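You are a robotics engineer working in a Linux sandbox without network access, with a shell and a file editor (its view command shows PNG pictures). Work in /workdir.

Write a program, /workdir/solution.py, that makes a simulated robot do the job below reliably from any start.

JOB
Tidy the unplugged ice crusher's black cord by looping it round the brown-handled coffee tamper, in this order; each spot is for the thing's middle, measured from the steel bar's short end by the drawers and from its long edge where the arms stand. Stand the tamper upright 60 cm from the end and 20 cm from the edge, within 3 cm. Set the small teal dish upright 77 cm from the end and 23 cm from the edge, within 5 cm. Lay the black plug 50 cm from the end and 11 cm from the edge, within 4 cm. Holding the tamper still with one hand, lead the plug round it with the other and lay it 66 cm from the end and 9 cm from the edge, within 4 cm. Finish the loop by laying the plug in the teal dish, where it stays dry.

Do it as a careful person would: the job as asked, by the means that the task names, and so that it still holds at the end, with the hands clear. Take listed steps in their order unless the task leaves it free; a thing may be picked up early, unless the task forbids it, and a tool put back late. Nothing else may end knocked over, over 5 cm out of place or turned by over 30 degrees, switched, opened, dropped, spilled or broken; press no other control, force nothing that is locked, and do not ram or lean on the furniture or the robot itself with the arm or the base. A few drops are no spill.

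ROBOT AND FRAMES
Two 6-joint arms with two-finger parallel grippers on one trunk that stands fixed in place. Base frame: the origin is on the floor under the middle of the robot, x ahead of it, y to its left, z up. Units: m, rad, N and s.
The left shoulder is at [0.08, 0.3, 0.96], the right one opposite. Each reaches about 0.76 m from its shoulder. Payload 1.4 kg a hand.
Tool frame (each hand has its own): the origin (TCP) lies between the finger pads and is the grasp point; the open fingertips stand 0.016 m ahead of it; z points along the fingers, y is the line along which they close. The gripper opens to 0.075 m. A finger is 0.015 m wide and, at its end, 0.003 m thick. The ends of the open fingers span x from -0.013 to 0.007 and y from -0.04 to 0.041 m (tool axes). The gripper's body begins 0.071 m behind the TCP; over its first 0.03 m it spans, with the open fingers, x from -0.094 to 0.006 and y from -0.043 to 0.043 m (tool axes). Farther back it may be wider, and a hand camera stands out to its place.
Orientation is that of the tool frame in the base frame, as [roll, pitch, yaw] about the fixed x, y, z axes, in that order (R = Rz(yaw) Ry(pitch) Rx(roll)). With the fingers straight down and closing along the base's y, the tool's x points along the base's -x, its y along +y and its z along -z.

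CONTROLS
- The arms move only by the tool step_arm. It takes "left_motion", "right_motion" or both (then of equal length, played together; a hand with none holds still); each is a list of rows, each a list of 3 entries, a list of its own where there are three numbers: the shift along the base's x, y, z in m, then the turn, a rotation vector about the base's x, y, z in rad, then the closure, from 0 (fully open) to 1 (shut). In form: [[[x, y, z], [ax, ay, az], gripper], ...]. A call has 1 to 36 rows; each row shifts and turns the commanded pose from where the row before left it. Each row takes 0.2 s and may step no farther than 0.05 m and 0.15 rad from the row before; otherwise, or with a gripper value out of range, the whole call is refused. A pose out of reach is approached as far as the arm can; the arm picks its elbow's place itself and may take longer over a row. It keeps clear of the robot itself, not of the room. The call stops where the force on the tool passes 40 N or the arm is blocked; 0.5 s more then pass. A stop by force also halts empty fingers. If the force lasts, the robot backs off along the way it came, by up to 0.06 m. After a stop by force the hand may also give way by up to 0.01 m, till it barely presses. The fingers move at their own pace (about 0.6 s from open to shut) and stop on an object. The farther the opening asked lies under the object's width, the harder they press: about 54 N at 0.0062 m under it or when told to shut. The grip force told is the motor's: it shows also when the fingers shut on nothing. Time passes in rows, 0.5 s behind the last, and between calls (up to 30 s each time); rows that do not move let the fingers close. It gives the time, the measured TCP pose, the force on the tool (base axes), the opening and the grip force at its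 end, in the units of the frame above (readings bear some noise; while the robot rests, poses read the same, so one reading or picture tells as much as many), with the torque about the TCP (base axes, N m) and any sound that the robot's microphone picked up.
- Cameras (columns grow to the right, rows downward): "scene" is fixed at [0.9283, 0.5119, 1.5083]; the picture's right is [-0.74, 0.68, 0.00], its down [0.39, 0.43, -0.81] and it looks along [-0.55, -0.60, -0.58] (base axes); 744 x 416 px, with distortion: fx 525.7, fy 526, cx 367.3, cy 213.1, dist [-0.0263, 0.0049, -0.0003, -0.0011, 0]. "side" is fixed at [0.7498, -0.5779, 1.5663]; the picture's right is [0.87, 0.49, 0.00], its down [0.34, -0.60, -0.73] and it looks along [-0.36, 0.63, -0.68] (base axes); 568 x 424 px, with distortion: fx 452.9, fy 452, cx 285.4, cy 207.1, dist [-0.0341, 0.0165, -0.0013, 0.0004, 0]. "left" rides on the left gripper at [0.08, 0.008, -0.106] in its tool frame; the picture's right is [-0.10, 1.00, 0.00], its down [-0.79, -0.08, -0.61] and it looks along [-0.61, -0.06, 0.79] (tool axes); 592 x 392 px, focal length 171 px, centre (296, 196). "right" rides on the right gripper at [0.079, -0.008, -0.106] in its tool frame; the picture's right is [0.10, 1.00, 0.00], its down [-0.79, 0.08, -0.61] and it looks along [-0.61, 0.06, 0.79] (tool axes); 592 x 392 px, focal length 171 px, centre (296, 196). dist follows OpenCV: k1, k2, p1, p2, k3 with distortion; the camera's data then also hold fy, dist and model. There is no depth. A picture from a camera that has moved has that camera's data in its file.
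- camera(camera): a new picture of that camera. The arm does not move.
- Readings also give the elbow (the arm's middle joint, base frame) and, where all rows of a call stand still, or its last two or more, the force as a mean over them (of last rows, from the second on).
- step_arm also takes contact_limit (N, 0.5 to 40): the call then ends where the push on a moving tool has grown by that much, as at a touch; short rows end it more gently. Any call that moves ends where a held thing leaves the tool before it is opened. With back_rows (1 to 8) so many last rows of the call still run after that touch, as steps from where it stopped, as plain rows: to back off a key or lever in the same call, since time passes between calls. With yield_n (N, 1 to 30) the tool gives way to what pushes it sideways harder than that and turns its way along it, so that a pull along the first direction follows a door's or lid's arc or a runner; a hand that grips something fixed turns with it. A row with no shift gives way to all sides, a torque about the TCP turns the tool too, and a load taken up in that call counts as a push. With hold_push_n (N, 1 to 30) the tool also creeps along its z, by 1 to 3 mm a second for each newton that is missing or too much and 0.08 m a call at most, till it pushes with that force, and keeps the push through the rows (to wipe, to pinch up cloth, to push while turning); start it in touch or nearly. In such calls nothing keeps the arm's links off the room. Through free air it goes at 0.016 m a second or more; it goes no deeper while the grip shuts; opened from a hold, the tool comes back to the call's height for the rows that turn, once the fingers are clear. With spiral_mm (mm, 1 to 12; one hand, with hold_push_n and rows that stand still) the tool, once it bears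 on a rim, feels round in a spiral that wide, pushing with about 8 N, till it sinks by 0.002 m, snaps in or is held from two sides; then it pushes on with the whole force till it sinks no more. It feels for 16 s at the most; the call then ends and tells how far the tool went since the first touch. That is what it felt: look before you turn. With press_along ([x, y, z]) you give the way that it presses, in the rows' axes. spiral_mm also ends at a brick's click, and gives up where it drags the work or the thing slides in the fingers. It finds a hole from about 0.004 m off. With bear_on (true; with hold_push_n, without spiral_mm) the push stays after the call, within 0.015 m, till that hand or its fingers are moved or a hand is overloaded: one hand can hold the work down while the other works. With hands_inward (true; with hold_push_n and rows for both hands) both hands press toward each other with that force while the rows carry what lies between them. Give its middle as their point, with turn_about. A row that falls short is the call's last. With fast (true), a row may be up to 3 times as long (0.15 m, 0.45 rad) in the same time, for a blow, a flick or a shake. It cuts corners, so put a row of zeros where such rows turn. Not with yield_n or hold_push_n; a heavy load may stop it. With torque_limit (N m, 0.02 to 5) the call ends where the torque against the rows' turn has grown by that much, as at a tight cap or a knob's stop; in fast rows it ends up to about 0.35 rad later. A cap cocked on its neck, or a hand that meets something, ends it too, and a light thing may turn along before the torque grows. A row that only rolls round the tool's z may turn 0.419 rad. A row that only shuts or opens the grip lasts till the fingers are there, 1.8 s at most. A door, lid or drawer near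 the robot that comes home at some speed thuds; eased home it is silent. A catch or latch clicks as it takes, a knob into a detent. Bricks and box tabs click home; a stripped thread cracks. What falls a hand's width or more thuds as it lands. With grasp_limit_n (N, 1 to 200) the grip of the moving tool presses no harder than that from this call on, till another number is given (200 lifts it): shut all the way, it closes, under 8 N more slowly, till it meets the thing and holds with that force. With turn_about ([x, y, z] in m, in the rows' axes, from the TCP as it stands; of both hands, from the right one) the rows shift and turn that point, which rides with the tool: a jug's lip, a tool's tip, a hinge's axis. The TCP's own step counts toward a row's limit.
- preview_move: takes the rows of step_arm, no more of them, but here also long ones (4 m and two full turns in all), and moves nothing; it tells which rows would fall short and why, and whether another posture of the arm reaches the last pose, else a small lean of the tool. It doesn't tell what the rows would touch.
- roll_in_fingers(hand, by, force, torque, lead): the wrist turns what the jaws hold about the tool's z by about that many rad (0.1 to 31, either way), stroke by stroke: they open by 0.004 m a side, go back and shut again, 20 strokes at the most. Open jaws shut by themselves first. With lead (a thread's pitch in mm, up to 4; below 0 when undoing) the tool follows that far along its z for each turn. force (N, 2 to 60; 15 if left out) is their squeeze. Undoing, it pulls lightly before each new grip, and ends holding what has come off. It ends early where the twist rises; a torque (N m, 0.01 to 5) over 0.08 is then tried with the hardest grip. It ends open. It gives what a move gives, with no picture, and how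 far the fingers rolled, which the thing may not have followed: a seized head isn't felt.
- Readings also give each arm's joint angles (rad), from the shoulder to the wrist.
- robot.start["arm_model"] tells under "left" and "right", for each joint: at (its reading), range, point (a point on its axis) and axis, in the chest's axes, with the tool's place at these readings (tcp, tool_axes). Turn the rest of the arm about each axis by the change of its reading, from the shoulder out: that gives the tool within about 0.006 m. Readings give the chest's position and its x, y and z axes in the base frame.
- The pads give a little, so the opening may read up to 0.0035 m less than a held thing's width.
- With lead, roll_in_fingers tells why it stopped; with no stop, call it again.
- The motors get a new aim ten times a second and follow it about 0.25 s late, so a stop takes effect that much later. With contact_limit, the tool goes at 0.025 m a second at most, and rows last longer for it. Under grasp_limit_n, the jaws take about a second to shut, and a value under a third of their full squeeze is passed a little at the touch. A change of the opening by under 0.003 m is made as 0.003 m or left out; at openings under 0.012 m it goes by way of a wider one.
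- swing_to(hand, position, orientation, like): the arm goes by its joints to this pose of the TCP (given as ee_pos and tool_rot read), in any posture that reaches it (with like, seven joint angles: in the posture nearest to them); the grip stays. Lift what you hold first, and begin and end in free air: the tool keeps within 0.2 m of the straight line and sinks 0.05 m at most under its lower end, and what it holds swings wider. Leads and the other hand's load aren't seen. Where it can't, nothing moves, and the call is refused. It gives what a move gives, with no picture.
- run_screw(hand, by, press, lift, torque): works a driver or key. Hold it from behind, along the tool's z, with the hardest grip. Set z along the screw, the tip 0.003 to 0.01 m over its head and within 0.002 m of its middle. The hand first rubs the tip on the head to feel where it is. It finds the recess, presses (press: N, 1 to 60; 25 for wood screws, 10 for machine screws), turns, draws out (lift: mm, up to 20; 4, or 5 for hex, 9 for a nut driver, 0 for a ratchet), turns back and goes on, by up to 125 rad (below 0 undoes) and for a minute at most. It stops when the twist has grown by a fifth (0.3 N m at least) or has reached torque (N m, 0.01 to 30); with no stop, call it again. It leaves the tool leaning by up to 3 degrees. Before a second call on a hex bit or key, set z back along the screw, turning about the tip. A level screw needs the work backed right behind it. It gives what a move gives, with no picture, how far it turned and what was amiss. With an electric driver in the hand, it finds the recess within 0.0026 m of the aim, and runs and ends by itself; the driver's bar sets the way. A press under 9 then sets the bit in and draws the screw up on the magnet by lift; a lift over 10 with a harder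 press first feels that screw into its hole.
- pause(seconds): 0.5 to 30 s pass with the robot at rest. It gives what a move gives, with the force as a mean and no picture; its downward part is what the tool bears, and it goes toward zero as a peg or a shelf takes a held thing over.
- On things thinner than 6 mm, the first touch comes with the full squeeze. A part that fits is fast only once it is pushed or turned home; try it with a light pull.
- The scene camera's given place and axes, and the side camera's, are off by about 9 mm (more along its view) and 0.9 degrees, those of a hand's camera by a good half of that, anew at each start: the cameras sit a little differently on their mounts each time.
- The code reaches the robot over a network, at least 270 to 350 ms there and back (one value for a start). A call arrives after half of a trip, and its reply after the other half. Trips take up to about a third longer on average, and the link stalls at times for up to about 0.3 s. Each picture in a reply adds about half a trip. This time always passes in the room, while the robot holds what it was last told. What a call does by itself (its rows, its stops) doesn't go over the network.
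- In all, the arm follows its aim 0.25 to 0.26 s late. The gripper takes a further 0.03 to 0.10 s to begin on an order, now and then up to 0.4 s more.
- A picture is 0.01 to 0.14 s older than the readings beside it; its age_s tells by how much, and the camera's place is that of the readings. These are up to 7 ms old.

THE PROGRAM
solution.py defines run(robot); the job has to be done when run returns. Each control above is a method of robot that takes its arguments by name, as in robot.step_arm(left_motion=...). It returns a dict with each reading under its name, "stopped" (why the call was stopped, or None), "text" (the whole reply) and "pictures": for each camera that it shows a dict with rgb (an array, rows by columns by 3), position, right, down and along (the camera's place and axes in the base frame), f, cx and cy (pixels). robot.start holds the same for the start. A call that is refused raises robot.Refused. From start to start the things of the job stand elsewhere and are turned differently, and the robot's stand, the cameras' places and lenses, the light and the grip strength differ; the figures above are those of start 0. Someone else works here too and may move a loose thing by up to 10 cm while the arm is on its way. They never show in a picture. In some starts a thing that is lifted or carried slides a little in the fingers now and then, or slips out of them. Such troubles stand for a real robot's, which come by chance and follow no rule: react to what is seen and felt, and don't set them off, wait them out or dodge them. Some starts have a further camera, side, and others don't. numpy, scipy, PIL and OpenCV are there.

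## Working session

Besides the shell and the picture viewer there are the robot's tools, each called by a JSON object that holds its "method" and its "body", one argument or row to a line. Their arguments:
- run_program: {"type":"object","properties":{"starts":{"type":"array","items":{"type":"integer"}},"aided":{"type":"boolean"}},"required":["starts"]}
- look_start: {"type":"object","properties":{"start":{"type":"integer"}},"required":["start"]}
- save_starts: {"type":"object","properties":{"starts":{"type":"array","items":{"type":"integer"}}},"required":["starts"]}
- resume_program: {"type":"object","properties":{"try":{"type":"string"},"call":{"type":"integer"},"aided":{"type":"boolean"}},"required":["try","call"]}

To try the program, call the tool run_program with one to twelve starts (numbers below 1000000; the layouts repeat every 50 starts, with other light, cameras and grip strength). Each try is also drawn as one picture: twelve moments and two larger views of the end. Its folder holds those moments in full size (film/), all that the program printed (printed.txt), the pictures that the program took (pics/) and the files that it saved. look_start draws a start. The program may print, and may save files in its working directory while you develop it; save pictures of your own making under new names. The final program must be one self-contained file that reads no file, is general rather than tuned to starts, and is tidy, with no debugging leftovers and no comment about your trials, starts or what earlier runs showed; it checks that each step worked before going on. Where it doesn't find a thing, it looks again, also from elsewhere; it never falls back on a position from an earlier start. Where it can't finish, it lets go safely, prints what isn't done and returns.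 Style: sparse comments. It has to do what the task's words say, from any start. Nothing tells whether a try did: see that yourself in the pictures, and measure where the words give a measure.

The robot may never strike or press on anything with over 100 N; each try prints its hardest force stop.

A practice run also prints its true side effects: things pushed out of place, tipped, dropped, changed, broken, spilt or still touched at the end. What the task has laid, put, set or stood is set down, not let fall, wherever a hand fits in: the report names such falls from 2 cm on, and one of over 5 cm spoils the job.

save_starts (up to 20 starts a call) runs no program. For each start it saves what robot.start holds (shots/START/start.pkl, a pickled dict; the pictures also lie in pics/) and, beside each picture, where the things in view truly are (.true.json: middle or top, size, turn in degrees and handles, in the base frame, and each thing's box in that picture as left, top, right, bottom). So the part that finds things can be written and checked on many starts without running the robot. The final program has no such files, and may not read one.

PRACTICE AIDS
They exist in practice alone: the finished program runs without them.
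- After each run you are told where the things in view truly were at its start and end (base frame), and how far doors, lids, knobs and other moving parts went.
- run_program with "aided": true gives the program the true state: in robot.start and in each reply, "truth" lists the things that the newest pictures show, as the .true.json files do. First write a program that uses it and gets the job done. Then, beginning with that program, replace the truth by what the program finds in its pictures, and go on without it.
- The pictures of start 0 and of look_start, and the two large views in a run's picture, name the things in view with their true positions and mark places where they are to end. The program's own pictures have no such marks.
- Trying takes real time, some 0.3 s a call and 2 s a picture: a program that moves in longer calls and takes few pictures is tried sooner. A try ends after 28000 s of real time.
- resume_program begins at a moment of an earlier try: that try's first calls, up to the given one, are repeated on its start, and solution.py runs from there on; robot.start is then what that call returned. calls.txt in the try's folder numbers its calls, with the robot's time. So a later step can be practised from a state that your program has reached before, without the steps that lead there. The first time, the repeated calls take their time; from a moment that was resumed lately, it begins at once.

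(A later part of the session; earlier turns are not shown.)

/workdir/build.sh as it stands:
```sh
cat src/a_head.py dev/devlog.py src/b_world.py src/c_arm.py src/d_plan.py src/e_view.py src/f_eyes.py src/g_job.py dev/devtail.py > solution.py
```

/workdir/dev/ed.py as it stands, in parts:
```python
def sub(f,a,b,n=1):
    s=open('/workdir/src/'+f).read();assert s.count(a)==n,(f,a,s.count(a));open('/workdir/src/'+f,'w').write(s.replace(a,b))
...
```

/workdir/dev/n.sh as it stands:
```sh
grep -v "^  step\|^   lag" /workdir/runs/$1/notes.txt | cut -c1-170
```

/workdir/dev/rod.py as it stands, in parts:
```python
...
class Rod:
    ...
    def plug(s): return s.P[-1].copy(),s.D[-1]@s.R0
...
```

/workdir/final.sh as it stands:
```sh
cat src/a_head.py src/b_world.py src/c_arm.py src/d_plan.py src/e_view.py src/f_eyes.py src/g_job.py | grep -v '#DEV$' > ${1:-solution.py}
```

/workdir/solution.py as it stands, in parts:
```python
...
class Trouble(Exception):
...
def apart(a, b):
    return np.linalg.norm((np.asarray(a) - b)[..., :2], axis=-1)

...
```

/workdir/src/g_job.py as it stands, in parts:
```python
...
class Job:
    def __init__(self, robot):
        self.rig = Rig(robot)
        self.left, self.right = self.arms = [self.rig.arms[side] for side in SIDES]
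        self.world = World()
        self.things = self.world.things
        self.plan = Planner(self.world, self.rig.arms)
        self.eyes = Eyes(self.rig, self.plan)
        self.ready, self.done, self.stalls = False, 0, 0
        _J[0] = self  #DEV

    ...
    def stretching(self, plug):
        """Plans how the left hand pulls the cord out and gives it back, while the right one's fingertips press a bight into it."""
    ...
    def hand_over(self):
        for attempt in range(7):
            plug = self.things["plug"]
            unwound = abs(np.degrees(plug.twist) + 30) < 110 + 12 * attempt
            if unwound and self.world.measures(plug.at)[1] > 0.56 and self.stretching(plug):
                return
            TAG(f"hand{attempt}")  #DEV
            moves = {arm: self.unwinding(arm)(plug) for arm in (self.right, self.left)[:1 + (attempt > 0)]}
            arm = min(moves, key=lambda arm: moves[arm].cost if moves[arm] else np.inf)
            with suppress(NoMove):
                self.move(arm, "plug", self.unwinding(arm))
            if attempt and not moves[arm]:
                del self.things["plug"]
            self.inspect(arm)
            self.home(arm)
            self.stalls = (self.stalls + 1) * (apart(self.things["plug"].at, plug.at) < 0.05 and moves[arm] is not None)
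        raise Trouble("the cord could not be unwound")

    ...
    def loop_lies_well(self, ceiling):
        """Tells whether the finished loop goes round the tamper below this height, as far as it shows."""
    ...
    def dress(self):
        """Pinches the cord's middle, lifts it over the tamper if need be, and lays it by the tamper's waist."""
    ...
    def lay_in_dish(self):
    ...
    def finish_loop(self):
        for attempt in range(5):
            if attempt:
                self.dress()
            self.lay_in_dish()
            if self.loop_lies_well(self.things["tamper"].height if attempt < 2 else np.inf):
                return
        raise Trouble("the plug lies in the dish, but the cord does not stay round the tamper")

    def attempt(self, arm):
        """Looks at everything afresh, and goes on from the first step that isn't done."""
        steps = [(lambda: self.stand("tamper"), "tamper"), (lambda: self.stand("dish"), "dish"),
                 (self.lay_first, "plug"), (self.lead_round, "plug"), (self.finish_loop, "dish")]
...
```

{"method": "run_program", "body": {
  "starts": [404,406,412,416,429,446,454],
  "aided": true
}}

```text
start 404: the program crashed; ended at 8 s after 5 calls; force stops 0; side effects: none; picture: runs/059_start404/film.png
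truly, at the start (base frame, m): coffee tamper middle [0.46, 0.002, 0.944], turned 57.0 degrees; steel bar top top [0.78, 0.4, 0.9], turned -90.0 degrees; olive dish middle [0.466, 0.233, 0.918], turned 33.0 degrees; ice crusher plug middle [0.698, -0.321, 0.919], turned 42.0 degrees; copper jigger middle [0.5, -0.45, 0.943], turned 90.0 degrees; spoon drawer middle [0.623, -0.45, 0.722], slid to 0.0 (shut 0.0, open 0.46); ice maker flap middle [0.391, 0.615, 0.671], turned to -0.0 degrees (shut 0.0, open 95.0); ice crusher cord middle [0.702, -0.291, 0.951]
truly, at the end (base frame, m): coffee tamper middle [0.46, 0.002, 0.944], turned 57.0 degrees; steel bar top top [0.78, 0.4, 0.9], turned -90.0 degrees; olive dish middle [0.466, 0.233, 0.918], turned 33.0 degrees; ice crusher plug middle [0.698, -0.321, 0.919], turned 42.0 degrees; copper jigger middle [0.5, -0.45, 0.943], turned 90.0 degrees; ice crusher cord middle [0.702, -0.291, 0.951]; lid middle [0.512, 0.278, 0.711], turned -89.0 degrees; teaspoon middle [0.492, -0.325, 0.692], turned -78.0 degrees
truly, parts that move: spoon drawer slides from 0 (shut) to 460 (open) mm: 0 at the start, 0 to 0 on the way, 0 at the end; ice maker flap turns from 0 (shut) to 95 (open) degrees: -0 at the start, -0 to -0 on the way, -0 at the end
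Traceback (most recent call last):
  File "solution.py", line 2137, in run
    try: (_resume if robot.start['clock']>0 else _run)(robot)
         ~~~~~~~~~~~~~~~~~~~~~~~~~~~~~~~~~~~~~~~~~~~~~^^^^^^^
  File "solution.py", line 2121, in run
    part()
    ~~~~^^
  File "solution.py", line 2119, in <lambda>
    for part in (lambda: job.attempt(arm), job.stand_clear):
                         ~~~~~~~~~~~^^^^^
  File "solution.py", line 2087, in attempt
    self.survey()
    ~~~~~~~~~~~^^
  File "solution.py", line 1526, in survey
    views = [self.eyes.view(arm) for arm in self.arms]
             ~~~~~~~~~~~~~~^^^^^
  File "solution.py", line 1277, in view
    view = self.cameras[arm].view(self.rig.picture(arm.side))
                                  ~~~~~~~~~~~~~~~~^^^^^^^^^^
  File "solution.py", line 796, in picture
    LOG("pic", camera, 0, reply)  #DEV
    ~~~^^^^^^^^^^^^^^^^^^^^^^^^^
  File "solution.py", line 88, in LOG
    if reply['clock']>_T0[0]+CAP: raise _Cap()
       ~~~~~^^^^^^^^^
KeyError: 'clock'

start 406: the program crashed; ended at 7 s after 5 calls; force stops 0; side effects: none; picture: runs/059_start406/film.png
truly, at the start (base frame, m): coffee tamper middle [0.487, -0.057, 0.944], turned -152.0 degrees; steel bar top top [0.73, 0.45, 0.9], turned -90.0 degrees; olive dish middle [0.623, 0.24, 0.918], turned -18.0 degrees; ice crusher plug middle [0.543, -0.351, 0.921], turned -62.0 degrees; copper jigger middle [0.45, -0.4, 0.943], turned 90.0 degrees; ice crusher cord middle [0.534, -0.242, 0.911]; spoon drawer middle [0.573, -0.4, 0.722], slid to 0.0 (shut 0.0, open 0.46); juice carton middle [0.462, 0.328, 0.596], turned -89.0 degrees; juice carton middle [0.465, 0.238, 0.596], turned -92.0 degrees; juice carton middle [0.462, 0.121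, 0.596], turned -93.0 degrees; ice maker flap middle [0.341, 0.665, 0.671], turned to -0.0 degrees (shut 0.0, open 95.0); juice cupboard door middle [0.36, 0.139, 0.474], turned to 0.0 degrees (shut 0.0, open 105.0)
truly, at the end (base frame, m): coffee tamper middle [0.487, -0.057, 0.944], turned -152.0 degrees; steel bar top top [0.73, 0.45, 0.9], turned -90.0 degrees; olive dish middle [0.623, 0.24, 0.918], turned -18.0 degrees; ice crusher plug middle [0.543, -0.351, 0.921], turned -62.0 degrees; copper jigger middle [0.45, -0.4, 0.943], turned 90.0 degrees; ice crusher cord middle [0.534, -0.242, 0.911]; teaspoon middle [0.442, -0.275, 0.692], turned -78.0 degrees
truly, parts that move: spoon drawer slides from 0 (shut) to 460 (open) mm: 0 at the start, 0 to 0 on the way, 0 at the end; ice maker flap turns from 0 (shut) to 95 (open) degrees: -0 at the start, -0 to -0 on the way, -0 at the end; juice cupboard door turns from 0 (shut) to 105 (open) degrees: 0 at the start, 0 to 0 on the way, 0 at the end
Traceback (most recent call last):
  File "solution.py", line 2137, in run
    try: (_resume if robot.start['clock']>0 else _run)(robot)
         ~~~~~~~~~~~~~~~~~~~~~~~~~~~~~~~~~~~~~~~~~~~~~^^^^^^^
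  File "solution.py", line 2121, in run
    part()
    ~~~~^^
  File "solution.py", line 2119, in <lambda>
    for part in (lambda: job.attempt(arm), job.stand_clear):
                         ~~~~~~~~~~~^^^^^
  File "solution.py", line 2087, in attempt
    self.survey()
    ~~~~~~~~~~~^^
  File "solution.py", line 1526, in survey
    views = [self.eyes.view(arm) for arm in self.arms]
             ~~~~~~~~~~~~~~^^^^^
  File "solution.py", line 1277, in view
    view = self.cameras[arm].view(self.rig.picture(arm.side))
                                  ~~~~~~~~~~~~~~~~^^^^^^^^^^
  File "solution.py", line 796, in picture
    LOG("pic", camera, 0, reply)  #DEV
    ~~~^^^^^^^^^^^^^^^^^^^^^^^^^
  File "solution.py", line 88, in LOG
    if reply['clock']>_T0[0]+CAP: raise _Cap()
       ~~~~~^^^^^^^^^
KeyError: 'clock'

start 412: the program crashed; ended at 7 s after 5 calls; force stops 0; side effects: none; picture: runs/059_start412/film.png
truly, at the start (base frame, m): coffee tamper middle [0.49, -0.011, 0.944], turned -141.0 degrees; steel bar top top [0.78, 0.45, 0.9], turned -90.0 degrees; olive dish middle [0.618, 0.172, 0.918], turned -47.0 degrees; ice crusher plug middle [0.659, -0.305, 0.919], turned 83.0 degrees; copper jigger middle [0.5, -0.4, 0.943], turned 90.0 degrees; juice carton middle [0.512, 0.328, 0.596], turned -89.0 degrees; spoon drawer middle [0.623, -0.4, 0.722], slid to 0.0 (shut 0.0, open 0.46); juice carton middle [0.515, 0.238, 0.596], turned -92.0 degrees; ice crusher cord middle [0.703, -0.234, 0.953]; juice carton middle [0.512, 0.121, 0.596], turned -93.0 degrees; ice maker flap middle [0.391, 0.665, 0.671], turned to -0.0 degrees (shut 0.0, open 95.0)
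truly, at the end (base frame, m): coffee tamper middle [0.49, -0.011, 0.944], turned -141.0 degrees; steel bar top top [0.78, 0.45, 0.9], turned -90.0 degrees; olive dish middle [0.618, 0.172, 0.918], turned -47.0 degrees; ice crusher plug middle [0.659, -0.305, 0.919], turned 83.0 degrees; copper jigger middle [0.5, -0.4, 0.943], turned 90.0 degrees; ice crusher cord middle [0.703, -0.234, 0.953]; teaspoon middle [0.492, -0.275, 0.692], turned -78.0 degrees; lid middle [0.512, 0.328, 0.711], turned -89.0 degrees
truly, parts that move: spoon drawer slides from 0 (shut) to 460 (open) mm: 0 at the start, 0 to 0 on the way, 0 at the end; ice maker flap turns from 0 (shut) to 95 (open) degrees: -0 at the start, -0 to -0 on the way, -0 at the end
Traceback (most recent call last):
  File "solution.py", line 2137, in run
    try: (_resume if robot.start['clock']>0 else _run)(robot)
         ~~~~~~~~~~~~~~~~~~~~~~~~~~~~~~~~~~~~~~~~~~~~~^^^^^^^
  File "solution.py", line 2121, in run
    part()
    ~~~~^^
  File "solution.py", line 2119, in <lambda>
    for part in (lambda: job.attempt(arm), job.stand_clear):
                         ~~~~~~~~~~~^^^^^
  File "solution.py", line 2087, in attempt
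    self.survey()
    ~~~~~~~~~~~^^
  File "solution.py", line 1526, in survey
    views = [self.eyes.view(arm) for arm in self.arms]
             ~~~~~~~~~~~~~~^^^^^
  File "solution.py", line 1277, in view
    view = self.cameras[arm].view(self.rig.picture(arm.side))
                                  ~~~~~~~~~~~~~~~~^^^^^^^^^^
  File "solution.py", line 796, in picture
    LOG("pic", camera, 0, reply)  #DEV
    ~~~^^^^^^^^^^^^^^^^^^^^^^^^^
  File "solution.py", line 88, in LOG
    if reply['clock']>_T0[0]+CAP: raise _Cap()
       ~~~~~^^^^^^^^^
KeyError: 'clock'

start 416: the program crashed; ended at 8 s after 5 calls; force stops 0; side effects: none; picture: runs/059_start416/film.png
truly, at the start (base frame, m): coffee tamper middle [0.504, 0.114, 0.944], turned -2.0 degrees; steel bar top top [0.78, 0.4, 0.9], turned -90.0 degrees; olive dish middle [0.586, 0.256, 0.918], turned 60.0 degrees; ice crusher plug middle [0.634, -0.315, 0.921], turned 115.0 degrees; copper jigger middle [0.5, -0.45, 0.943], turned 90.0 degrees; teaspoon middle [0.492, -0.325, 0.692], turned -78.0 degrees; juice carton middle [0.512, 0.278, 0.596], turned -89.0 degrees; juice carton middle [0.515, 0.188, 0.596], turned -92.0 degrees; spoon drawer middle [0.623, -0.45, 0.722], slid to 0.0 (shut 0.0, open 0.46); ice maker flap middle [0.391, 0.615, 0.671], turned to -0.0 degrees (shut 0.0, open 95.0); ice crusher cord middle [0.699, -0.23, 0.962]
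truly, at the end (base frame, m): coffee tamper middle [0.504, 0.114, 0.944], turned -2.0 degrees; steel bar top top [0.78, 0.4, 0.9], turned -90.0 degrees; olive dish middle [0.586, 0.256, 0.918], turned 60.0 degrees; ice crusher plug middle [0.634, -0.315, 0.921], turned 115.0 degrees; copper jigger middle [0.5, -0.45, 0.943], turned 90.0 degrees; ice crusher cord middle [0.699, -0.23, 0.962]; lid middle [0.512, 0.278, 0.711], turned -89.0 degrees; lid middle [0.515, 0.188, 0.711], turned -92.0 degrees
truly, parts that move: spoon drawer slides from 0 (shut) to 460 (open) mm: 0 at the start, 0 to 0 on the way, 0 at the end; ice maker flap turns from 0 (shut) to 95 (open) degrees: -0 at the start, -0 to -0 on the way, -0 at the end
Traceback (most recent call last):
  File "solution.py", line 2137, in run
    try: (_resume if robot.start['clock']>0 else _run)(robot)
         ~~~~~~~~~~~~~~~~~~~~~~~~~~~~~~~~~~~~~~~~~~~~~^^^^^^^
  File "solution.py", line 2121, in run
    part()
    ~~~~^^
  File "solution.py", line 2119, in <lambda>
    for part in (lambda: job.attempt(arm), job.stand_clear):
                         ~~~~~~~~~~~^^^^^
  File "solution.py", line 2087, in attempt
    self.survey()
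    ~~~~~~~~~~~^^
  File "solution.py", line 1526, in survey
    views = [self.eyes.view(arm) for arm in self.arms]
             ~~~~~~~~~~~~~~^^^^^
  File "solution.py", line 1277, in view
    view = self.cameras[arm].view(self.rig.picture(arm.side))
                                  ~~~~~~~~~~~~~~~~^^^^^^^^^^
  File "solution.py", line 796, in picture
    LOG("pic", camera, 0, reply)  #DEV
    ~~~^^^^^^^^^^^^^^^^^^^^^^^^^
  File "solution.py", line 88, in LOG
    if reply['clock']>_T0[0]+CAP: raise _Cap()
       ~~~~~^^^^^^^^^
KeyError: 'clock'

start 429: the program crashed; ended at 7 s after 5 calls; force stops 0; side effects: none; picture: runs/059_start429/film.png
truly, at the start (base frame, m): coffee tamper middle [0.456, -0.019, 0.944], turned -100.0 degrees; steel bar top top [0.73, 0.45, 0.9], turned -90.0 degrees; olive dish middle [0.618, 0.289, 0.918], turned 30.0 degrees; ice crusher plug middle [0.6, -0.316, 0.921], turned 123.0 degrees; copper jigger middle [0.45, -0.4, 0.943], turned 90.0 degrees; spoon drawer middle [0.573, -0.4, 0.722], slid to 0.0 (shut 0.0, open 0.46); juice carton middle [0.462, 0.328, 0.596], turned -89.0 degrees; juice carton middle [0.465, 0.238, 0.596], turned -92.0 degrees; ice crusher cord middle [0.657, -0.192, 0.962]; ice maker flap middle [0.341, 0.665, 0.671], turned to -0.0 degrees (shut 0.0, open 95.0); juice cupboard door middle [0.36, 0.139, 0.474], turned to 0.0 degrees (shut 0.0, open 105.0)
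truly, at the end (base frame, m): coffee tamper middle [0.456, -0.019, 0.944], turned -100.0 degrees; steel bar top top [0.73, 0.45, 0.9], turned -90.0 degrees; olive dish middle [0.618, 0.289, 0.918], turned 30.0 degrees; ice crusher plug middle [0.6, -0.316, 0.921], turned 123.0 degrees; copper jigger middle [0.45, -0.4, 0.943], turned 90.0 degrees; ice crusher cord middle [0.657, -0.192, 0.962]; teaspoon middle [0.442, -0.275, 0.692], turned -78.0 degrees
truly, parts that move: spoon drawer slides from 0 (shut) to 460 (open) mm: 0 at the start, 0 to 0 on the way, 0 at the end; ice maker flap turns from 0 (shut) to 95 (open) degrees: -0 at the start, -0 to -0 on the way, -0 at the end; juice cupboard door turns from 0 (shut) to 105 (open) degrees: 0 at the start, 0 to 0 on the way, 0 at the end
Traceback (most recent call last):
  File "solution.py", line 2137, in run
    try: (_resume if robot.start['clock']>0 else _run)(robot)
         ~~~~~~~~~~~~~~~~~~~~~~~~~~~~~~~~~~~~~~~~~~~~~^^^^^^^
  File "solution.py", line 2121, in run
    part()
    ~~~~^^
  File "solution.py", line 2119, in <lambda>
    for part in (lambda: job.attempt(arm), job.stand_clear):
                         ~~~~~~~~~~~^^^^^
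  File "solution.py", line 2087, in attempt
    self.survey()
    ~~~~~~~~~~~^^
  File "solution.py", line 1526, in survey
    views = [self.eyes.view(arm) for arm in self.arms]
             ~~~~~~~~~~~~~~^^^^^
  File "solution.py", line 1277, in view
    view = self.cameras[arm].view(self.rig.picture(arm.side))
                                  ~~~~~~~~~~~~~~~~^^^^^^^^^^
  File "solution.py", line 796, in picture
    LOG("pic", camera, 0, reply)  #DEV
    ~~~^^^^^^^^^^^^^^^^^^^^^^^^^
  File "solution.py", line 88, in LOG
    if reply['clock']>_T0[0]+CAP: raise _Cap()
       ~~~~~^^^^^^^^^
KeyError: 'clock'

start 446: the program crashed; ended at 7 s after 5 calls; force stops 0; side effects: none; picture: runs/059_start446/film.png
truly, at the start (base frame, m): coffee tamper middle [0.457, -0.013, 0.944], turned -147.0 degrees; steel bar top top [0.78, 0.5, 0.9], turned -90.0 degrees; olive dish middle [0.465, 0.239, 0.918], turned 66.0 degrees; ice crusher plug middle [0.617, -0.135, 0.921], turned 73.0 degrees; copper jigger middle [0.5, -0.35, 0.943], turned 90.0 degrees; spoon drawer middle [0.623, -0.35, 0.722], slid to 0.0 (shut 0.0, open 0.46); juice carton middle [0.512, 0.378, 0.596], turned -89.0 degrees; ice crusher cord middle [0.657, -0.147, 0.952]; juice cupboard door middle [0.41, 0.189, 0.474], turned to 0.0 degrees (shut 0.0, open 105.0)
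truly, at the end (base frame, m): coffee tamper middle [0.457, -0.013, 0.944], turned -147.0 degrees; steel bar top top [0.78, 0.5, 0.9], turned -90.0 degrees; olive dish middle [0.465, 0.239, 0.918], turned 66.0 degrees; ice crusher plug middle [0.617, -0.135, 0.921], turned 73.0 degrees; copper jigger middle [0.5, -0.35, 0.943], turned 90.0 degrees; ice crusher cord middle [0.657, -0.147, 0.952]; lid middle [0.512, 0.171, 0.711], turned -93.0 degrees; lid middle [0.512, 0.378, 0.711], turned -89.0 degrees; teaspoon middle [0.492, -0.225, 0.692], turned -78.0 degrees
truly, parts that move: spoon drawer slides from 0 (shut) to 460 (open) mm: 0 at the start, 0 to 0 on the way, 0 at the end; juice cupboard door turns from 0 (shut) to 105 (open) degrees: 0 at the start, 0 to 0 on the way, 0 at the end
Traceback (most recent call last):
  File "solution.py", line 2137, in run
    try: (_resume if robot.start['clock']>0 else _run)(robot)
         ~~~~~~~~~~~~~~~~~~~~~~~~~~~~~~~~~~~~~~~~~~~~~^^^^^^^
  File "solution.py", line 2121, in run
    part()
    ~~~~^^
  File "solution.py", line 2119, in <lambda>
    for part in (lambda: job.attempt(arm), job.stand_clear):
                         ~~~~~~~~~~~^^^^^
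  File "solution.py", line 2087, in attempt
    self.survey()
    ~~~~~~~~~~~^^
  File "solution.py", line 1526, in survey
    views = [self.eyes.view(arm) for arm in self.arms]
             ~~~~~~~~~~~~~~^^^^^
  File "solution.py", line 1277, in view
    view = self.cameras[arm].view(self.rig.picture(arm.side))
                                  ~~~~~~~~~~~~~~~~^^^^^^^^^^
  File "solution.py", line 796, in picture
    LOG("pic", camera, 0, reply)  #DEV
    ~~~^^^^^^^^^^^^^^^^^^^^^^^^^
  File "solution.py", line 88, in LOG
    if reply['clock']>_T0[0]+CAP: raise _Cap()
       ~~~~~^^^^^^^^^
KeyError: 'clock'

start 454: the program crashed; ended at 8 s after 5 calls; force stops 0; side effects: none; picture: runs/059_start454/film.png
truly, at the start (base frame, m): coffee tamper middle [0.46, 0.002, 0.944], turned 57.0 degrees; steel bar top top [0.78, 0.4, 0.9], turned -90.0 degrees; olive dish middle [0.466, 0.233, 0.918], turned 33.0 degrees; ice crusher plug middle [0.698, -0.321, 0.919], turned 42.0 degrees; copper jigger middle [0.5, -0.45, 0.943], turned 90.0 degrees; spoon drawer middle [0.623, -0.45, 0.722], slid to 0.0 (shut 0.0, open 0.46); ice maker flap middle [0.391, 0.615, 0.671], turned to -0.0 degrees (shut 0.0, open 95.0); ice crusher cord middle [0.702, -0.291, 0.951]
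truly, at the end (base frame, m): coffee tamper middle [0.46, 0.002, 0.944], turned 57.0 degrees; steel bar top top [0.78, 0.4, 0.9], turned -90.0 degrees; olive dish middle [0.466, 0.233, 0.918], turned 33.0 degrees; ice crusher plug middle [0.698, -0.321, 0.919], turned 42.0 degrees; copper jigger middle [0.5, -0.45, 0.943], turned 90.0 degrees; ice crusher cord middle [0.702, -0.291, 0.951]; lid middle [0.512, 0.278, 0.711], turned -89.0 degrees; lid middle [0.515, 0.188, 0.711], turned -92.0 degrees; teaspoon middle [0.492, -0.325, 0.692], turned -78.0 degrees
truly, parts that move: spoon drawer slides from 0 (shut) to 460 (open) mm: 0 at the start, 0 to 0 on the way, 0 at the end; ice maker flap turns from 0 (shut) to 95 (open) degrees: -0 at the start, -0 to -0 on the way, -0 at the end
Traceback (most recent call last):
  File "solution.py", line 2137, in run
    try: (_resume if robot.start['clock']>0 else _run)(robot)
         ~~~~~~~~~~~~~~~~~~~~~~~~~~~~~~~~~~~~~~~~~~~~~^^^^^^^
  File "solution.py", line 2121, in run
    part()
    ~~~~^^
  File "solution.py", line 2119, in <lambda>
    for part in (lambda: job.attempt(arm), job.stand_clear):
                         ~~~~~~~~~~~^^^^^
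  File "solution.py", line 2087, in attempt
    self.survey()
    ~~~~~~~~~~~^^
  File "solution.py", line 1526, in survey
    views = [self.eyes.view(arm) for arm in self.arms]
             ~~~~~~~~~~~~~~^^^^^
  File "solution.py", line 1277, in view
    view = self.cameras[arm].view(self.rig.picture(arm.side))
                                  ~~~~~~~~~~~~~~~~^^^^^^^^^^
  File "solution.py", line 796, in picture
    LOG("pic", camera, 0, reply)  #DEV
    ~~~^^^^^^^^^^^^^^^^^^^^^^^^^
  File "solution.py", line 88, in LOG
    if reply['clock']>_T0[0]+CAP: raise _Cap()
       ~~~~~^^^^^^^^^
KeyError: 'clock'
```

```bash
cd /workdir; sed -i "s/if reply\['clock'\]>_T0/if reply.get('clock',0)>_T0/" dev/devlog.py; sh build.sh; python3 -c "import solution"
```

```text
(no output)
```

{"method": "run_program", "body": {
  "starts": [404,406,412,416,429,446],
  "aided": true
}}

```text
start 404: the program ran to its end; ended at 561 s after 303 calls; force stops 0; side effects: none; picture: runs/060_start404/film.png
truly, at the start (base frame, m): coffee tamper middle [0.46, 0.002, 0.944], turned 57.0 degrees; steel bar top top [0.78, 0.4, 0.9], turned -90.0 degrees; olive dish middle [0.466, 0.233, 0.918], turned 33.0 degrees; ice crusher plug middle [0.698, -0.321, 0.919], turned 42.0 degrees; copper jigger middle [0.5, -0.45, 0.943], turned 90.0 degrees; spoon drawer middle [0.623, -0.45, 0.722], slid to 0.0 (shut 0.0, open 0.46); ice maker flap middle [0.391, 0.615, 0.671], turned to -0.0 degrees (shut 0.0, open 95.0); ice crusher cord middle [0.702, -0.291, 0.951]
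truly, at the end (base frame, m): coffee tamper middle [0.609, -0.147, 0.944], turned 67.0 degrees; steel bar top top [0.78, 0.4, 0.9], turned -90.0 degrees; olive dish middle [0.632, 0.036, 0.918], turned 53.0 degrees; ice crusher plug middle [0.635, 0.032, 0.928], turned 81.0 degrees; ice crusher cord middle [0.615, -0.125, 0.966]; copper jigger middle [0.5, -0.45, 0.943], turned 90.0 degrees; ice crusher middle [0.845, -0.15, 1.06], turned 90.0 degrees; lid middle [0.512, 0.071, 0.711], turned -93.0 degrees; ice crusher hopper drawer middle [0.877, -0.15, 1.161], slid to 0.0 (shut 0.0, open 0.17); crushed ice bin middle [0.889, -0.15, 0.973], turned 90.0 degrees; lid middle [0.515, 0.188, 0.711], turned -92.0 degrees
truly, parts that move: spoon drawer slides from 0 (shut) to 460 (open) mm: 0 at the start, 0 to 0 on the way, 0 at the end; ice maker flap turns from 0 (shut) to 95 (open) degrees: -0 at the start, -0 to -0 on the way, -0 at the end; ice crusher hopper drawer slides from 0 (shut) to 170 (open) mm: 0 at the start, 0 to 0 on the way, 0 at the end
start [300 423] th 313 true [293 422  19]
carry d pose is now the measured one
hand0 [127 438] th 197 true [127 438  18]
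hand1 [ 57 764] th 16 true [ 57 763  18]
bend [106 570] th -50 true [104 568  20]
Done: stand the tamper; the tamper is 59.9 cm from the end and 20.5 cm from the edge
Done: set the dish; the dish is 78.2 cm from the end and 23.3 cm from the edge
Done: lay the plug on its first spot; the plug is 50.8 cm from the end and 10.5 cm from the edge
Done: lead it round the tamper; the plug is 66.5 cm from the end and 9.3 cm from the edge
arch [202 614] 116
capped in S5
S3 [105 508] th -34 true [103 508  23]
S4 [ 93 665] th -65 true [ 90 665  18]

start 406: the program ran to its end; ended at 530 s after 279 calls; force stops 0; side effects: none; picture: runs/060_start406/film.png
truly, at the start (base frame, m): coffee tamper middle [0.487, -0.057, 0.944], turned -152.0 degrees; steel bar top top [0.73, 0.45, 0.9], turned -90.0 degrees; olive dish middle [0.623, 0.24, 0.918], turned -18.0 degrees; ice crusher plug middle [0.543, -0.351, 0.921], turned -62.0 degrees; copper jigger middle [0.45, -0.4, 0.943], turned 90.0 degrees; ice crusher cord middle [0.534, -0.242, 0.911]; spoon drawer middle [0.573, -0.4, 0.722], slid to 0.0 (shut 0.0, open 0.46); juice carton middle [0.462, 0.328, 0.596], turned -89.0 degrees; juice carton middle [0.465, 0.238, 0.596], turned -92.0 degrees; juice carton middle [0.462, 0.121, 0.596], turned -93.0 degrees; ice maker flap middle [0.341, 0.665, 0.671], turned to -0.0 degrees (shut 0.0, open 95.0); juice cupboard door middle [0.36, 0.139, 0.474], turned to 0.0 degrees (shut 0.0, open 105.0)
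truly, at the end (base frame, m): coffee tamper middle [0.556, -0.094, 0.944], turned -152.0 degrees; steel bar top top [0.73, 0.45, 0.9], turned -90.0 degrees; olive dish middle [0.584, 0.081, 0.918], turned -22.0 degrees; ice crusher plug middle [0.583, 0.081, 0.927], turned -122.0 degrees; copper jigger middle [0.45, -0.4, 0.943], turned 90.0 degrees; ice crusher cord middle [0.565, -0.096, 0.918]; teaspoon middle [0.442, -0.275, 0.692], turned -78.0 degrees
truly, parts that move: spoon drawer slides from 0 (shut) to 460 (open) mm: 0 at the start, 0 to 0 on the way, 0 at the end; ice maker flap turns from 0 (shut) to 95 (open) degrees: -0 at the start, -0 to -0 on the way, -0 at the end; juice cupboard door turns from 0 (shut) to 105 (open) degrees: 0 at the start, 0 to 0 on the way, 0 at the end; ice crusher hopper drawer slides from 0 (shut) to 170 (open) mm: 0 at the start, 0 to 0 on the way, 0 at the end; napkin drawer slides from 0 (shut) to 460 (open) mm: 0 at the start, 0 to 0 on the way, 0 at the end
start [186 338] th 206 true [188 342  21]
hand0 [ 37 782] th -11 true [ 40 786  18]
bend [ 74 595] th -84 true [ 76 597  19]
Done: stand the tamper; the tamper is 59.4 cm from the end and 20.7 cm from the edge
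Done: set the dish; the dish is 77.6 cm from the end and 22.8 cm from the edge
Done: lay the plug on its first spot; the plug is 49.2 cm from the end and 11.6 cm from the edge
Done: lead it round the tamper; the plug is 66.5 cm from the end and 8.4 cm from the edge
arch [219 593] 30
loop right 10 43 248 57 18
Done: finish the loop; the dish is 77.5 cm from the end and 22.5 cm from the edge
S3 [116 492] th -61 true [116 493  19]
S4 [ 84 665] th -81 true [ 83 665  19]
S5 [229 774] th -101 true [228 774  27] tamper [201 599] dish [229 774]

start 412: the program ran to its end; ended at 567 s after 298 calls; force stops 0; side effects: none; picture: runs/060_start412/film.png
truly, at the start (base frame, m): coffee tamper middle [0.49, -0.011, 0.944], turned -141.0 degrees; steel bar top top [0.78, 0.45, 0.9], turned -90.0 degrees; olive dish middle [0.618, 0.172, 0.918], turned -47.0 degrees; ice crusher plug middle [0.659, -0.305, 0.919], turned 83.0 degrees; copper jigger middle [0.5, -0.4, 0.943], turned 90.0 degrees; juice carton middle [0.512, 0.328, 0.596], turned -89.0 degrees; spoon drawer middle [0.623, -0.4, 0.722], slid to 0.0 (shut 0.0, open 0.46); juice carton middle [0.515, 0.238, 0.596], turned -92.0 degrees; ice crusher cord middle [0.703, -0.234, 0.953]; juice carton middle [0.512, 0.121, 0.596], turned -93.0 degrees; ice maker flap middle [0.391, 0.665, 0.671], turned to -0.0 degrees (shut 0.0, open 95.0)
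truly, at the end (base frame, m): coffee tamper middle [0.609, -0.086, 0.944], turned -138.0 degrees; steel bar top top [0.78, 0.45, 0.9], turned -90.0 degrees; olive dish middle [0.636, 0.093, 0.918], turned -39.0 degrees; ice crusher plug middle [0.634, 0.093, 0.924], turned -71.0 degrees; copper jigger middle [0.5, -0.4, 0.943], turned 90.0 degrees; ice crusher cord middle [0.614, -0.048, 0.979]; lid middle [0.512, 0.328, 0.711], turned -89.0 degrees
truly, parts that move: spoon drawer slides from 0 (shut) to 460 (open) mm: 0 at the start, 0 to 0 on the way, 0 at the end; ice maker flap turns from 0 (shut) to 95 (open) degrees: -0 at the start, -0 to -0 on the way, -0 at the end; ice crusher hopper drawer slides from 0 (shut) to 170 (open) mm: 0 at the start, 0 to 0 on the way, 0 at the end; napkin drawer slides from 0 (shut) to 460 (open) mm: 0 at the start, 0 to 0 on the way, 0 at the end
start [252 382] th -10 true [254 388  19]
hand0 [ 98 754] th -120 true [ 97 760  20]
bend [ 80 560] th -89 true [ 82 568  21]
Done: stand the tamper; the tamper is 60.2 cm from the end and 20.0 cm from the edge
Done: set the dish; the dish is 77.8 cm from the end and 22.9 cm from the edge
Done: lay the plug on its first spot; the plug is 48.4 cm from the end and 11.5 cm from the edge
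Done: lead it round the tamper; the plug is 64.6 cm from the end and 8.8 cm from the edge
arch [202 626] 116
loop left 94 104 248 7 74
loop left 96 119 246 8 79
capped in S5
S3 [115 484] th -61 true [117 492  20]
S4 [ 88 646] th -93 true [ 90 654  20]
S5 true [229 786  24] tamper [204 607] dish [231 786]

start 416: the program ran to its end; ended at 561 s after 284 calls; force stops 0; side effects: tamper is still touched; picture: runs/060_start416/film.png
truly, at the start (base frame, m): coffee tamper middle [0.504, 0.114, 0.944], turned -2.0 degrees; steel bar top top [0.78, 0.4, 0.9], turned -90.0 degrees; olive dish middle [0.586, 0.256, 0.918], turned 60.0 degrees; ice crusher plug middle [0.634, -0.315, 0.921], turned 115.0 degrees; copper jigger middle [0.5, -0.45, 0.943], turned 90.0 degrees; teaspoon middle [0.492, -0.325, 0.692], turned -78.0 degrees; juice carton middle [0.512, 0.278, 0.596], turned -89.0 degrees; juice carton middle [0.515, 0.188, 0.596], turned -92.0 degrees; spoon drawer middle [0.623, -0.45, 0.722], slid to 0.0 (shut 0.0, open 0.46); ice maker flap middle [0.391, 0.615, 0.671], turned to -0.0 degrees (shut 0.0, open 95.0); ice crusher cord middle [0.699, -0.23, 0.962]
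truly, at the end (base frame, m): coffee tamper middle [0.601, -0.15, 0.944], turned -1.0 degrees; steel bar top top [0.78, 0.4, 0.9], turned -90.0 degrees; olive dish middle [0.631, 0.031, 0.918], turned 73.0 degrees; ice crusher plug middle [0.505, -0.106, 0.92], turned 0.0 degrees; ice crusher cord middle [0.578, -0.211, 0.945]; ice crusher middle [0.845, -0.15, 1.06], turned 90.0 degrees; crushed ice bin middle [0.889, -0.15, 0.973], turned 90.0 degrees; copper jigger middle [0.5, -0.45, 0.943], turned 90.0 degrees; ice crusher hopper drawer middle [0.877, -0.15, 1.161], slid to 0.0 (shut 0.0, open 0.17); teaspoon middle [0.492, -0.325, 0.692], turned -78.0 degrees; spoon drawer middle [0.623, -0.45, 0.722], slid to 0.0 (shut 0.0, open 0.46); juice carton middle [0.512, 0.071, 0.596], turned -93.0 degrees
truly, parts that move: spoon drawer slides from 0 (shut) to 460 (open) mm: 0 at the start, 0 to 0 on the way, 0 at the end; ice maker flap turns from 0 (shut) to 95 (open) degrees: -0 at the start, -0 to -0 on the way, -0 at the end; ice crusher hopper drawer slides from 0 (shut) to 170 (open) mm: 0 at the start, 0 to 0 on the way, 0 at the end
start [233 431] th 21 true [229 428  21]
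carry d pose is now the measured one
hand0 [183 482] th -6 true [181 477  20]
carry d pose is now the measured one
hand1 [118 569] th -45 true [114 567  20]
hand2 [145 634] th -69 true [143 630  20]
hand3 [100 690] th -70 true [ 95 689  20]
bend [101 580] th -73 true [ 99 575  20]
Done: stand the tamper; the tamper is 59.7 cm from the end and 20.1 cm from the edge
Done: set the dish; the dish is 77.8 cm from the end and 22.6 cm from the edge
Done: lay the plug on its first spot; the plug is 48.9 cm from the end and 11.5 cm from the edge
capped in S4
S3 [115 489] th -41 true [113 488  21]

start 429: the program ran to its end; ended at 550 s after 304 calls; force stops 0; side effects: none; picture: runs/060_start429/film.png
truly, at the start (base frame, m): coffee tamper middle [0.456, -0.019, 0.944], turned -100.0 degrees; steel bar top top [0.73, 0.45, 0.9], turned -90.0 degrees; olive dish middle [0.618, 0.289, 0.918], turned 30.0 degrees; ice crusher plug middle [0.6, -0.316, 0.921], turned 123.0 degrees; copper jigger middle [0.45, -0.4, 0.943], turned 90.0 degrees; spoon drawer middle [0.573, -0.4, 0.722], slid to 0.0 (shut 0.0, open 0.46); juice carton middle [0.462, 0.328, 0.596], turned -89.0 degrees; juice carton middle [0.465, 0.238, 0.596], turned -92.0 degrees; ice crusher cord middle [0.657, -0.192, 0.962]; ice maker flap middle [0.341, 0.665, 0.671], turned to -0.0 degrees (shut 0.0, open 95.0); juice cupboard door middle [0.36, 0.139, 0.474], turned to 0.0 degrees (shut 0.0, open 105.0)
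truly, at the end (base frame, m): coffee tamper middle [0.562, -0.092, 0.944], turned -86.0 degrees; steel bar top top [0.73, 0.45, 0.9], turned -90.0 degrees; olive dish middle [0.594, 0.087, 0.918], turned 32.0 degrees; ice crusher plug middle [0.582, 0.08, 0.935], turned -50.0 degrees; copper jigger middle [0.45, -0.4, 0.943], turned 90.0 degrees; ice crusher cord middle [0.549, -0.069, 0.95]; teaspoon middle [0.442, -0.275, 0.692], turned -78.0 degrees
truly, parts that move: spoon drawer slides from 0 (shut) to 460 (open) mm: 0 at the start, 0 to 0 on the way, 0 at the end; ice maker flap turns from 0 (shut) to 95 (open) degrees: -0 at the start, -0 to -0 on the way, -0 at the end; juice cupboard door turns from 0 (shut) to 105 (open) degrees: 0 at the start, 0 to 0 on the way, 0 at the end; ice crusher hopper drawer slides from 0 (shut) to 170 (open) mm: 0 at the start, 0 to 0 on the way, 0 at the end; napkin drawer slides from 0 (shut) to 460 (open) mm: 0 at the start, 0 to 0 on the way, 0 at the end
start [244 375] th 29 true [245 377  21]
carry d pose is now the measured one
hand0 [ 99 732] th -68 true [ 97 732  19]
bend [ 74 572] th -69 true [ 79 573  21]
Done: stand the tamper; the tamper is 59.7 cm from the end and 20.5 cm from the edge
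Done: set the dish; the dish is 78.1 cm from the end and 22.8 cm from the edge
Done: lay the plug on its first spot; the plug is 48.9 cm from the end and 10.5 cm from the edge
Done: lead it round the tamper; the plug is 66.5 cm from the end and 8.2 cm from the edge
arch [212 636] 124
loop right 109 130 -116 35 76
loop left 63 69 245 27 50
Done: finish the loop; the dish is 77.9 cm from the end and 22.8 cm from the edge
S3 [105 489] th -39 true [108 490  21]
S4 [ 82 665] th -78 true [ 86 667  21]
S5 true [227 773  35] tamper [207 601] dish [239 780]

start 446: the program ran to its end; ended at 568 s after 283 calls; force stops 0; side effects: none; picture: runs/060_start446/film.png
truly, at the start (base frame, m): coffee tamper middle [0.457, -0.013, 0.944], turned -147.0 degrees; steel bar top top [0.78, 0.5, 0.9], turned -90.0 degrees; olive dish middle [0.465, 0.239, 0.918], turned 66.0 degrees; ice crusher plug middle [0.617, -0.135, 0.921], turned 73.0 degrees; copper jigger middle [0.5, -0.35, 0.943], turned 90.0 degrees; spoon drawer middle [0.623, -0.35, 0.722], slid to 0.0 (shut 0.0, open 0.46); juice carton middle [0.512, 0.378, 0.596], turned -89.0 degrees; ice crusher cord middle [0.657, -0.147, 0.952]; juice cupboard door middle [0.41, 0.189, 0.474], turned to 0.0 degrees (shut 0.0, open 105.0)
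truly, at the end (base frame, m): coffee tamper middle [0.628, 0.216, 0.944], turned -148.0 degrees; olive dish middle [0.465, 0.239, 0.918], turned 66.0 degrees; ice crusher plug middle [0.478, -0.05, 0.916], turned 39.0 degrees; ice crusher cord middle [0.581, -0.129, 0.963]; copper jigger middle [0.5, -0.35, 0.943], turned 90.0 degrees; ice crusher middle [0.845, -0.05, 1.06], turned 90.0 degrees; ice crusher hopper drawer middle [0.877, -0.05, 1.161], slid to 0.0 (shut 0.0, open 0.17)
truly, parts that move: spoon drawer slides from 0 (shut) to 460 (open) mm: 0 at the start, 0 to 0 on the way, 0 at the end; juice cupboard door turns from 0 (shut) to 105 (open) degrees: 0 at the start, 0 to 0 on the way, 0 at the end; ice crusher hopper drawer slides from 0 (shut) to 170 (open) mm: 0 at the start, 0 to 0 on the way, 0 at the end; napkin drawer slides from 0 (shut) to 460 (open) mm: 0 at the start, 0 to 0 on the way, 0 at the end
start [215 506] th 343 true [212 508  21]
hand0 [175 500] th 289 true [173 508  16]
hand1 [112 528] th 240 true [108 530  20]
hand2 [ 64 546] th 168 true [ 61 552  20]
hand3 [ 66 533] th 120 true [ 64 542  20]
hand4 [ 85 697] th 131 true [ 85 705  16]
hand5 [ 69 755] th 23 true [ 71 758  18]
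capped in bend
```

```bash
cd /workdir; cat dev/sc.py | head -30; S=256 python3 dev/sc.py "060_start412:bend,bend taut,bend push,S3,S4,S5 down,S5,S5 pinch,S5 dressed" "060_start429:S4,S5 down,S5 pinch,S5 dressed" "060_start404:S4,S5 down,S5"; sh dev/n.sh 060_start412 | sed -n '/== S5/,$p' | grep -v "^saw" | cut -c1-120
```

```text
# sc.py RUN[:tagfilter]... : enlarged crops round the cord from the scene pictures (and steep hand views with H=1)
from pp import *
ims=[];S=int(os.environ.get('S',210))
for a in sys.argv[1:]:
    run,_,flt=a.partition(':');run=glob.glob(f'/workdir/runs/*{run}')[-1]
    L=pickle.load(open(run+'/log.pkl','rb'));C=pickle.load(open(run+'/cal.pkl','rb'));c=None
    for k,e in enumerate(L):
        for t in e[1].get('truth') or []:
            if t['name']=='steel bar top': c=np.array([t['top'][0]-.375,t['top'][1]-1.143,TOP])
    if c is None: c=np.array(json.load(open(run+'/origin.json'))+[TOP])
    for k,e in enumerate(L):
        if k==0 or flt and not any(e[0].startswith(f) or f==str(k) for f in flt.split(',')): continue
        cam,p=next(iter(e[1]['pictures'].items()))
        if cam=='scene' and not os.environ.get('H'):
            q=proj(p,c+[.18,.56,.03])[0];r=.27*p['f']/np.linalg.norm(c+[.18,.56,.03]-p['position'])
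            im=cv2.warpAffine(p['rgb'],np.array([[S/r/2,0,S/2-q[0]*S/r/2],[0,S/r/2,S*.42-q[1]*S/r/2]]),(S,int(S*.84)),flags=cv2.INTER_CUBIC)
        elif cam!='scene' and os.environ.get('H') and k in C and (C[k]['origin'][2]>1.12 or str(k) in flt.split(',')):
            v=C[k];w=View(dict(p,position=v['origin'],right=v['axes'][0],down=v['axes'][1],along=v['axes'][2]))
            P=c+grid(np.linspace(.38,-.04,int(S*.76)),np.linspace(.85,.3,S),[.01]);im=View.sample(p['rgb'],w.project(P).reshape(-1,S,2))
        else: continue
        im=(255*(im/255.)**.7).astype(np.uint8);cv2.putText(im,f"{k} {e[0]}",(2,11),0,.4,(255,255,0),1);ims.append(im)
save('/workdir/view/m.png',tile(ims,1280//S))
== S5 call 220
twists [ -93.  -93.  -93. -113. -113.] lean [0. 0. 0. 0. 0.] 3.429
plan plug left 3.429 tilt 56.0 y [0.325 0.881 0.343]
overhang 0.25 [0.015 0.71 ]
rim 0.766 inside 0.797 support 0.434
S5 [235 776] th -118 true [237 780  28] tamper [204 607] dish [231 787]
loop support 0.193
loop support 0.327
twists [  0.   0. -20.  30.  30.] lean [0. 0. 0. 0. 0.] 12.704
dress right 15 12.704 15.704
twists [  0.   0. -40. -40. -40.] lean [0. 0. 0. 0. 0.] 11.808
dress right 16 11.808 12.808
twists [  0.   0. -10.   0.   0.] lean [0. 0. 0. 0. 0.] 6.51
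dress right 17 6.51 7.51
twists [  0.   0. -50. -50. -50.] lean [0. 0. 0. 0. 0.] 6.837
dress left 18 6.837 9.837
twists [  0.   0. -10.   0.   0.] lean [0. 0. 0. 0. 0.] 3.615
dress right 18 3.615 6.615
twists [  0.   0. -60. -80. -80.] lean [ 0.  0.  0. 16. 16.] 5.132
dress left 19 5.132 10.132
twists [  0.   0. -10.  10.  10.] lean [0. 0. 0. 0. 0.] 2.973
dress right 19 2.973 7.973
twists [  0.   0. -60. -70. -70.] lean [0. 0. 0. 0. 0.] 4.483
dress left 20 4.483 11.483
twists [  0.   0. -20.   0.   0.] lean [0. 0. 0. 0. 0.] 2.917
dress right 20 2.917 9.917
twists [  0.   0. -60. -70. -70.] lean [0. 0. 0. 0. 0.] 4.77
dress left 21 4.77 13.77
twists [  0.   0. -20.   0.   0.] lean [0. 0. 0. 0. 0.] 2.72
dress right 21 2.72 11.72
rim 0.444 inside 1.302 support 0.339
S5 true [229 786  24] tamper [204 607] dish [231 786]
loop support 0.267
loop support 0.352
```

View /workdir/view/m.png

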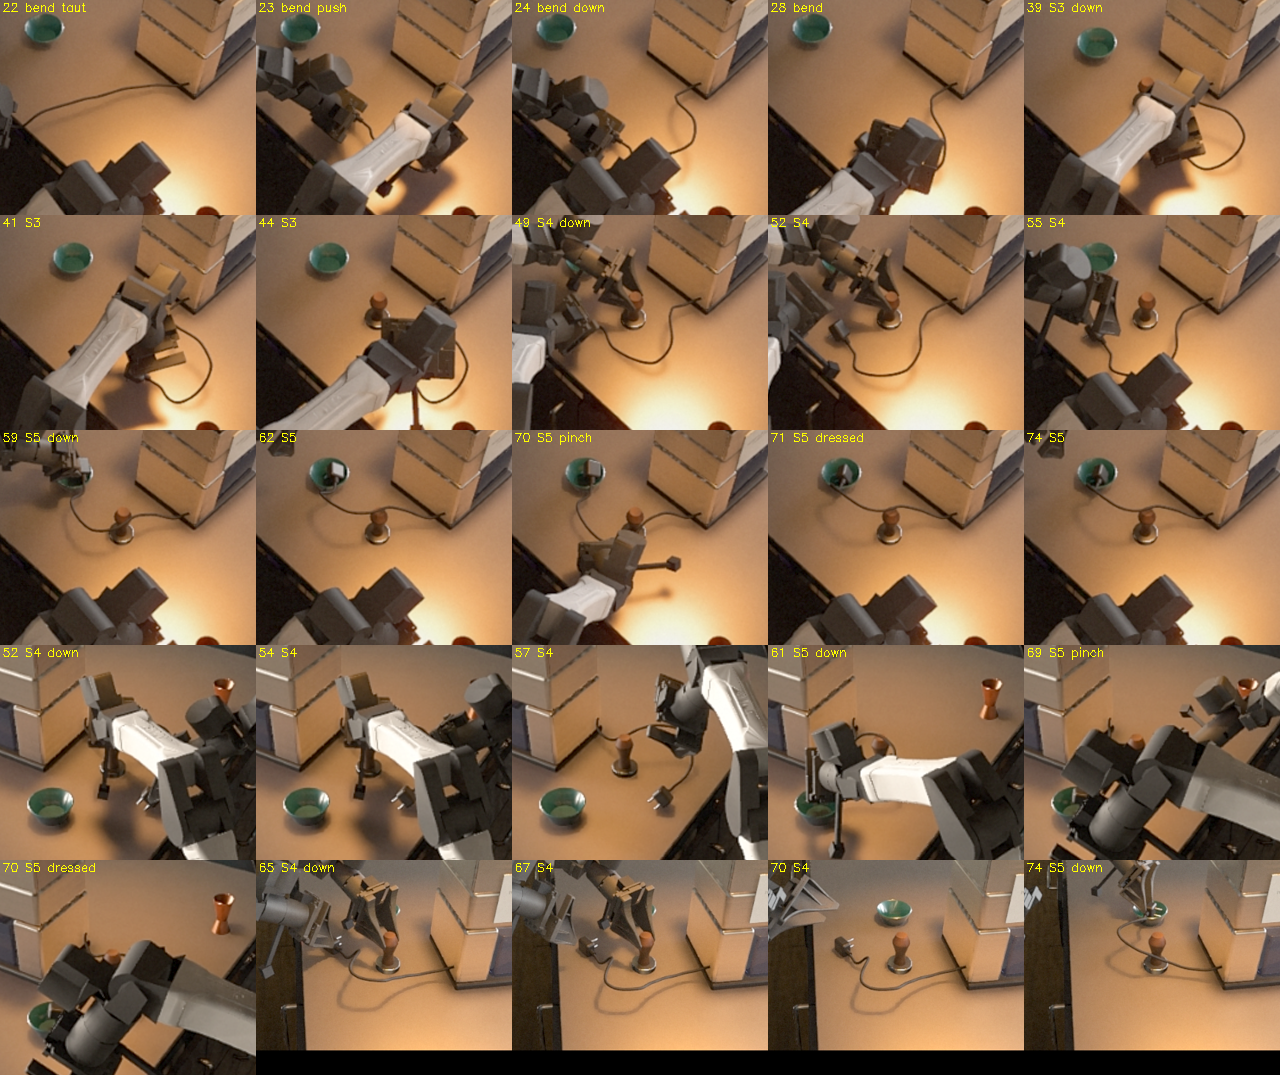

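```bash
cd /workdir; cat > /tmp/e.py <<'EOF'
import sys; sys.path.insert(0,'dev')
from ed import sub, cut
f='g_job.py'
sub(f,"self.ready, self.done, self.stalls = False, 0, 0","self.ready, self.done, self.stalls, self.dressings = False, 0, 0, 0")
sub(f,'''self.stretching(plug):
                return
''','''self.stretching(plug):
                self.stalls = 0
                return
''')
sub(f,'''self.stalls = (self.stalls + 1) * (apart(self.things["plug"].at, plug.at) < 0.05 and moves[arm] is not None)''',
'''self.stalls += apart(self.things["plug"].at, plug.at) < 0.05 and moves[arm] is not None''')
sub(f,'''        for attempt in range(5):
            if attempt:
                self.dress()
            self.lay_in_dish()
            if self.loop_lies_well(self.things["tamper"].height if attempt < 2 else np.inf):
                return
        raise Trouble("the plug lies in the dish, but the cord does not stay round the tamper")
''','''        self.lay_in_dish()
        while not self.loop_lies_well(self.things["tamper"].height if self.dressings < 2 else np.inf):
            if self.dressings == 4:
                raise Trouble("the plug lies in the dish, but the cord does not stay round the tamper")
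            self.dressings += 1
            self.dress()
            self.lay_in_dish()
''')
EOF
python3 /tmp/e.py; sh final.sh; grep -c DEV solution.py; python3 -c "import solution"; python3 - <<'EOF'
import numpy as np
s=0; s+= np.float64(.01)<.05 and 1 is not None; s+= np.float64(.1)<.05 and True; s+=np.float64(.01)<.05 and True; print(s,type(s))
EOF
```

```text
0
2 <class 'numpy.int64'>
<stdin>:2: SyntaxWarning: "is not" with 'int' literal. Did you mean "!="?
```

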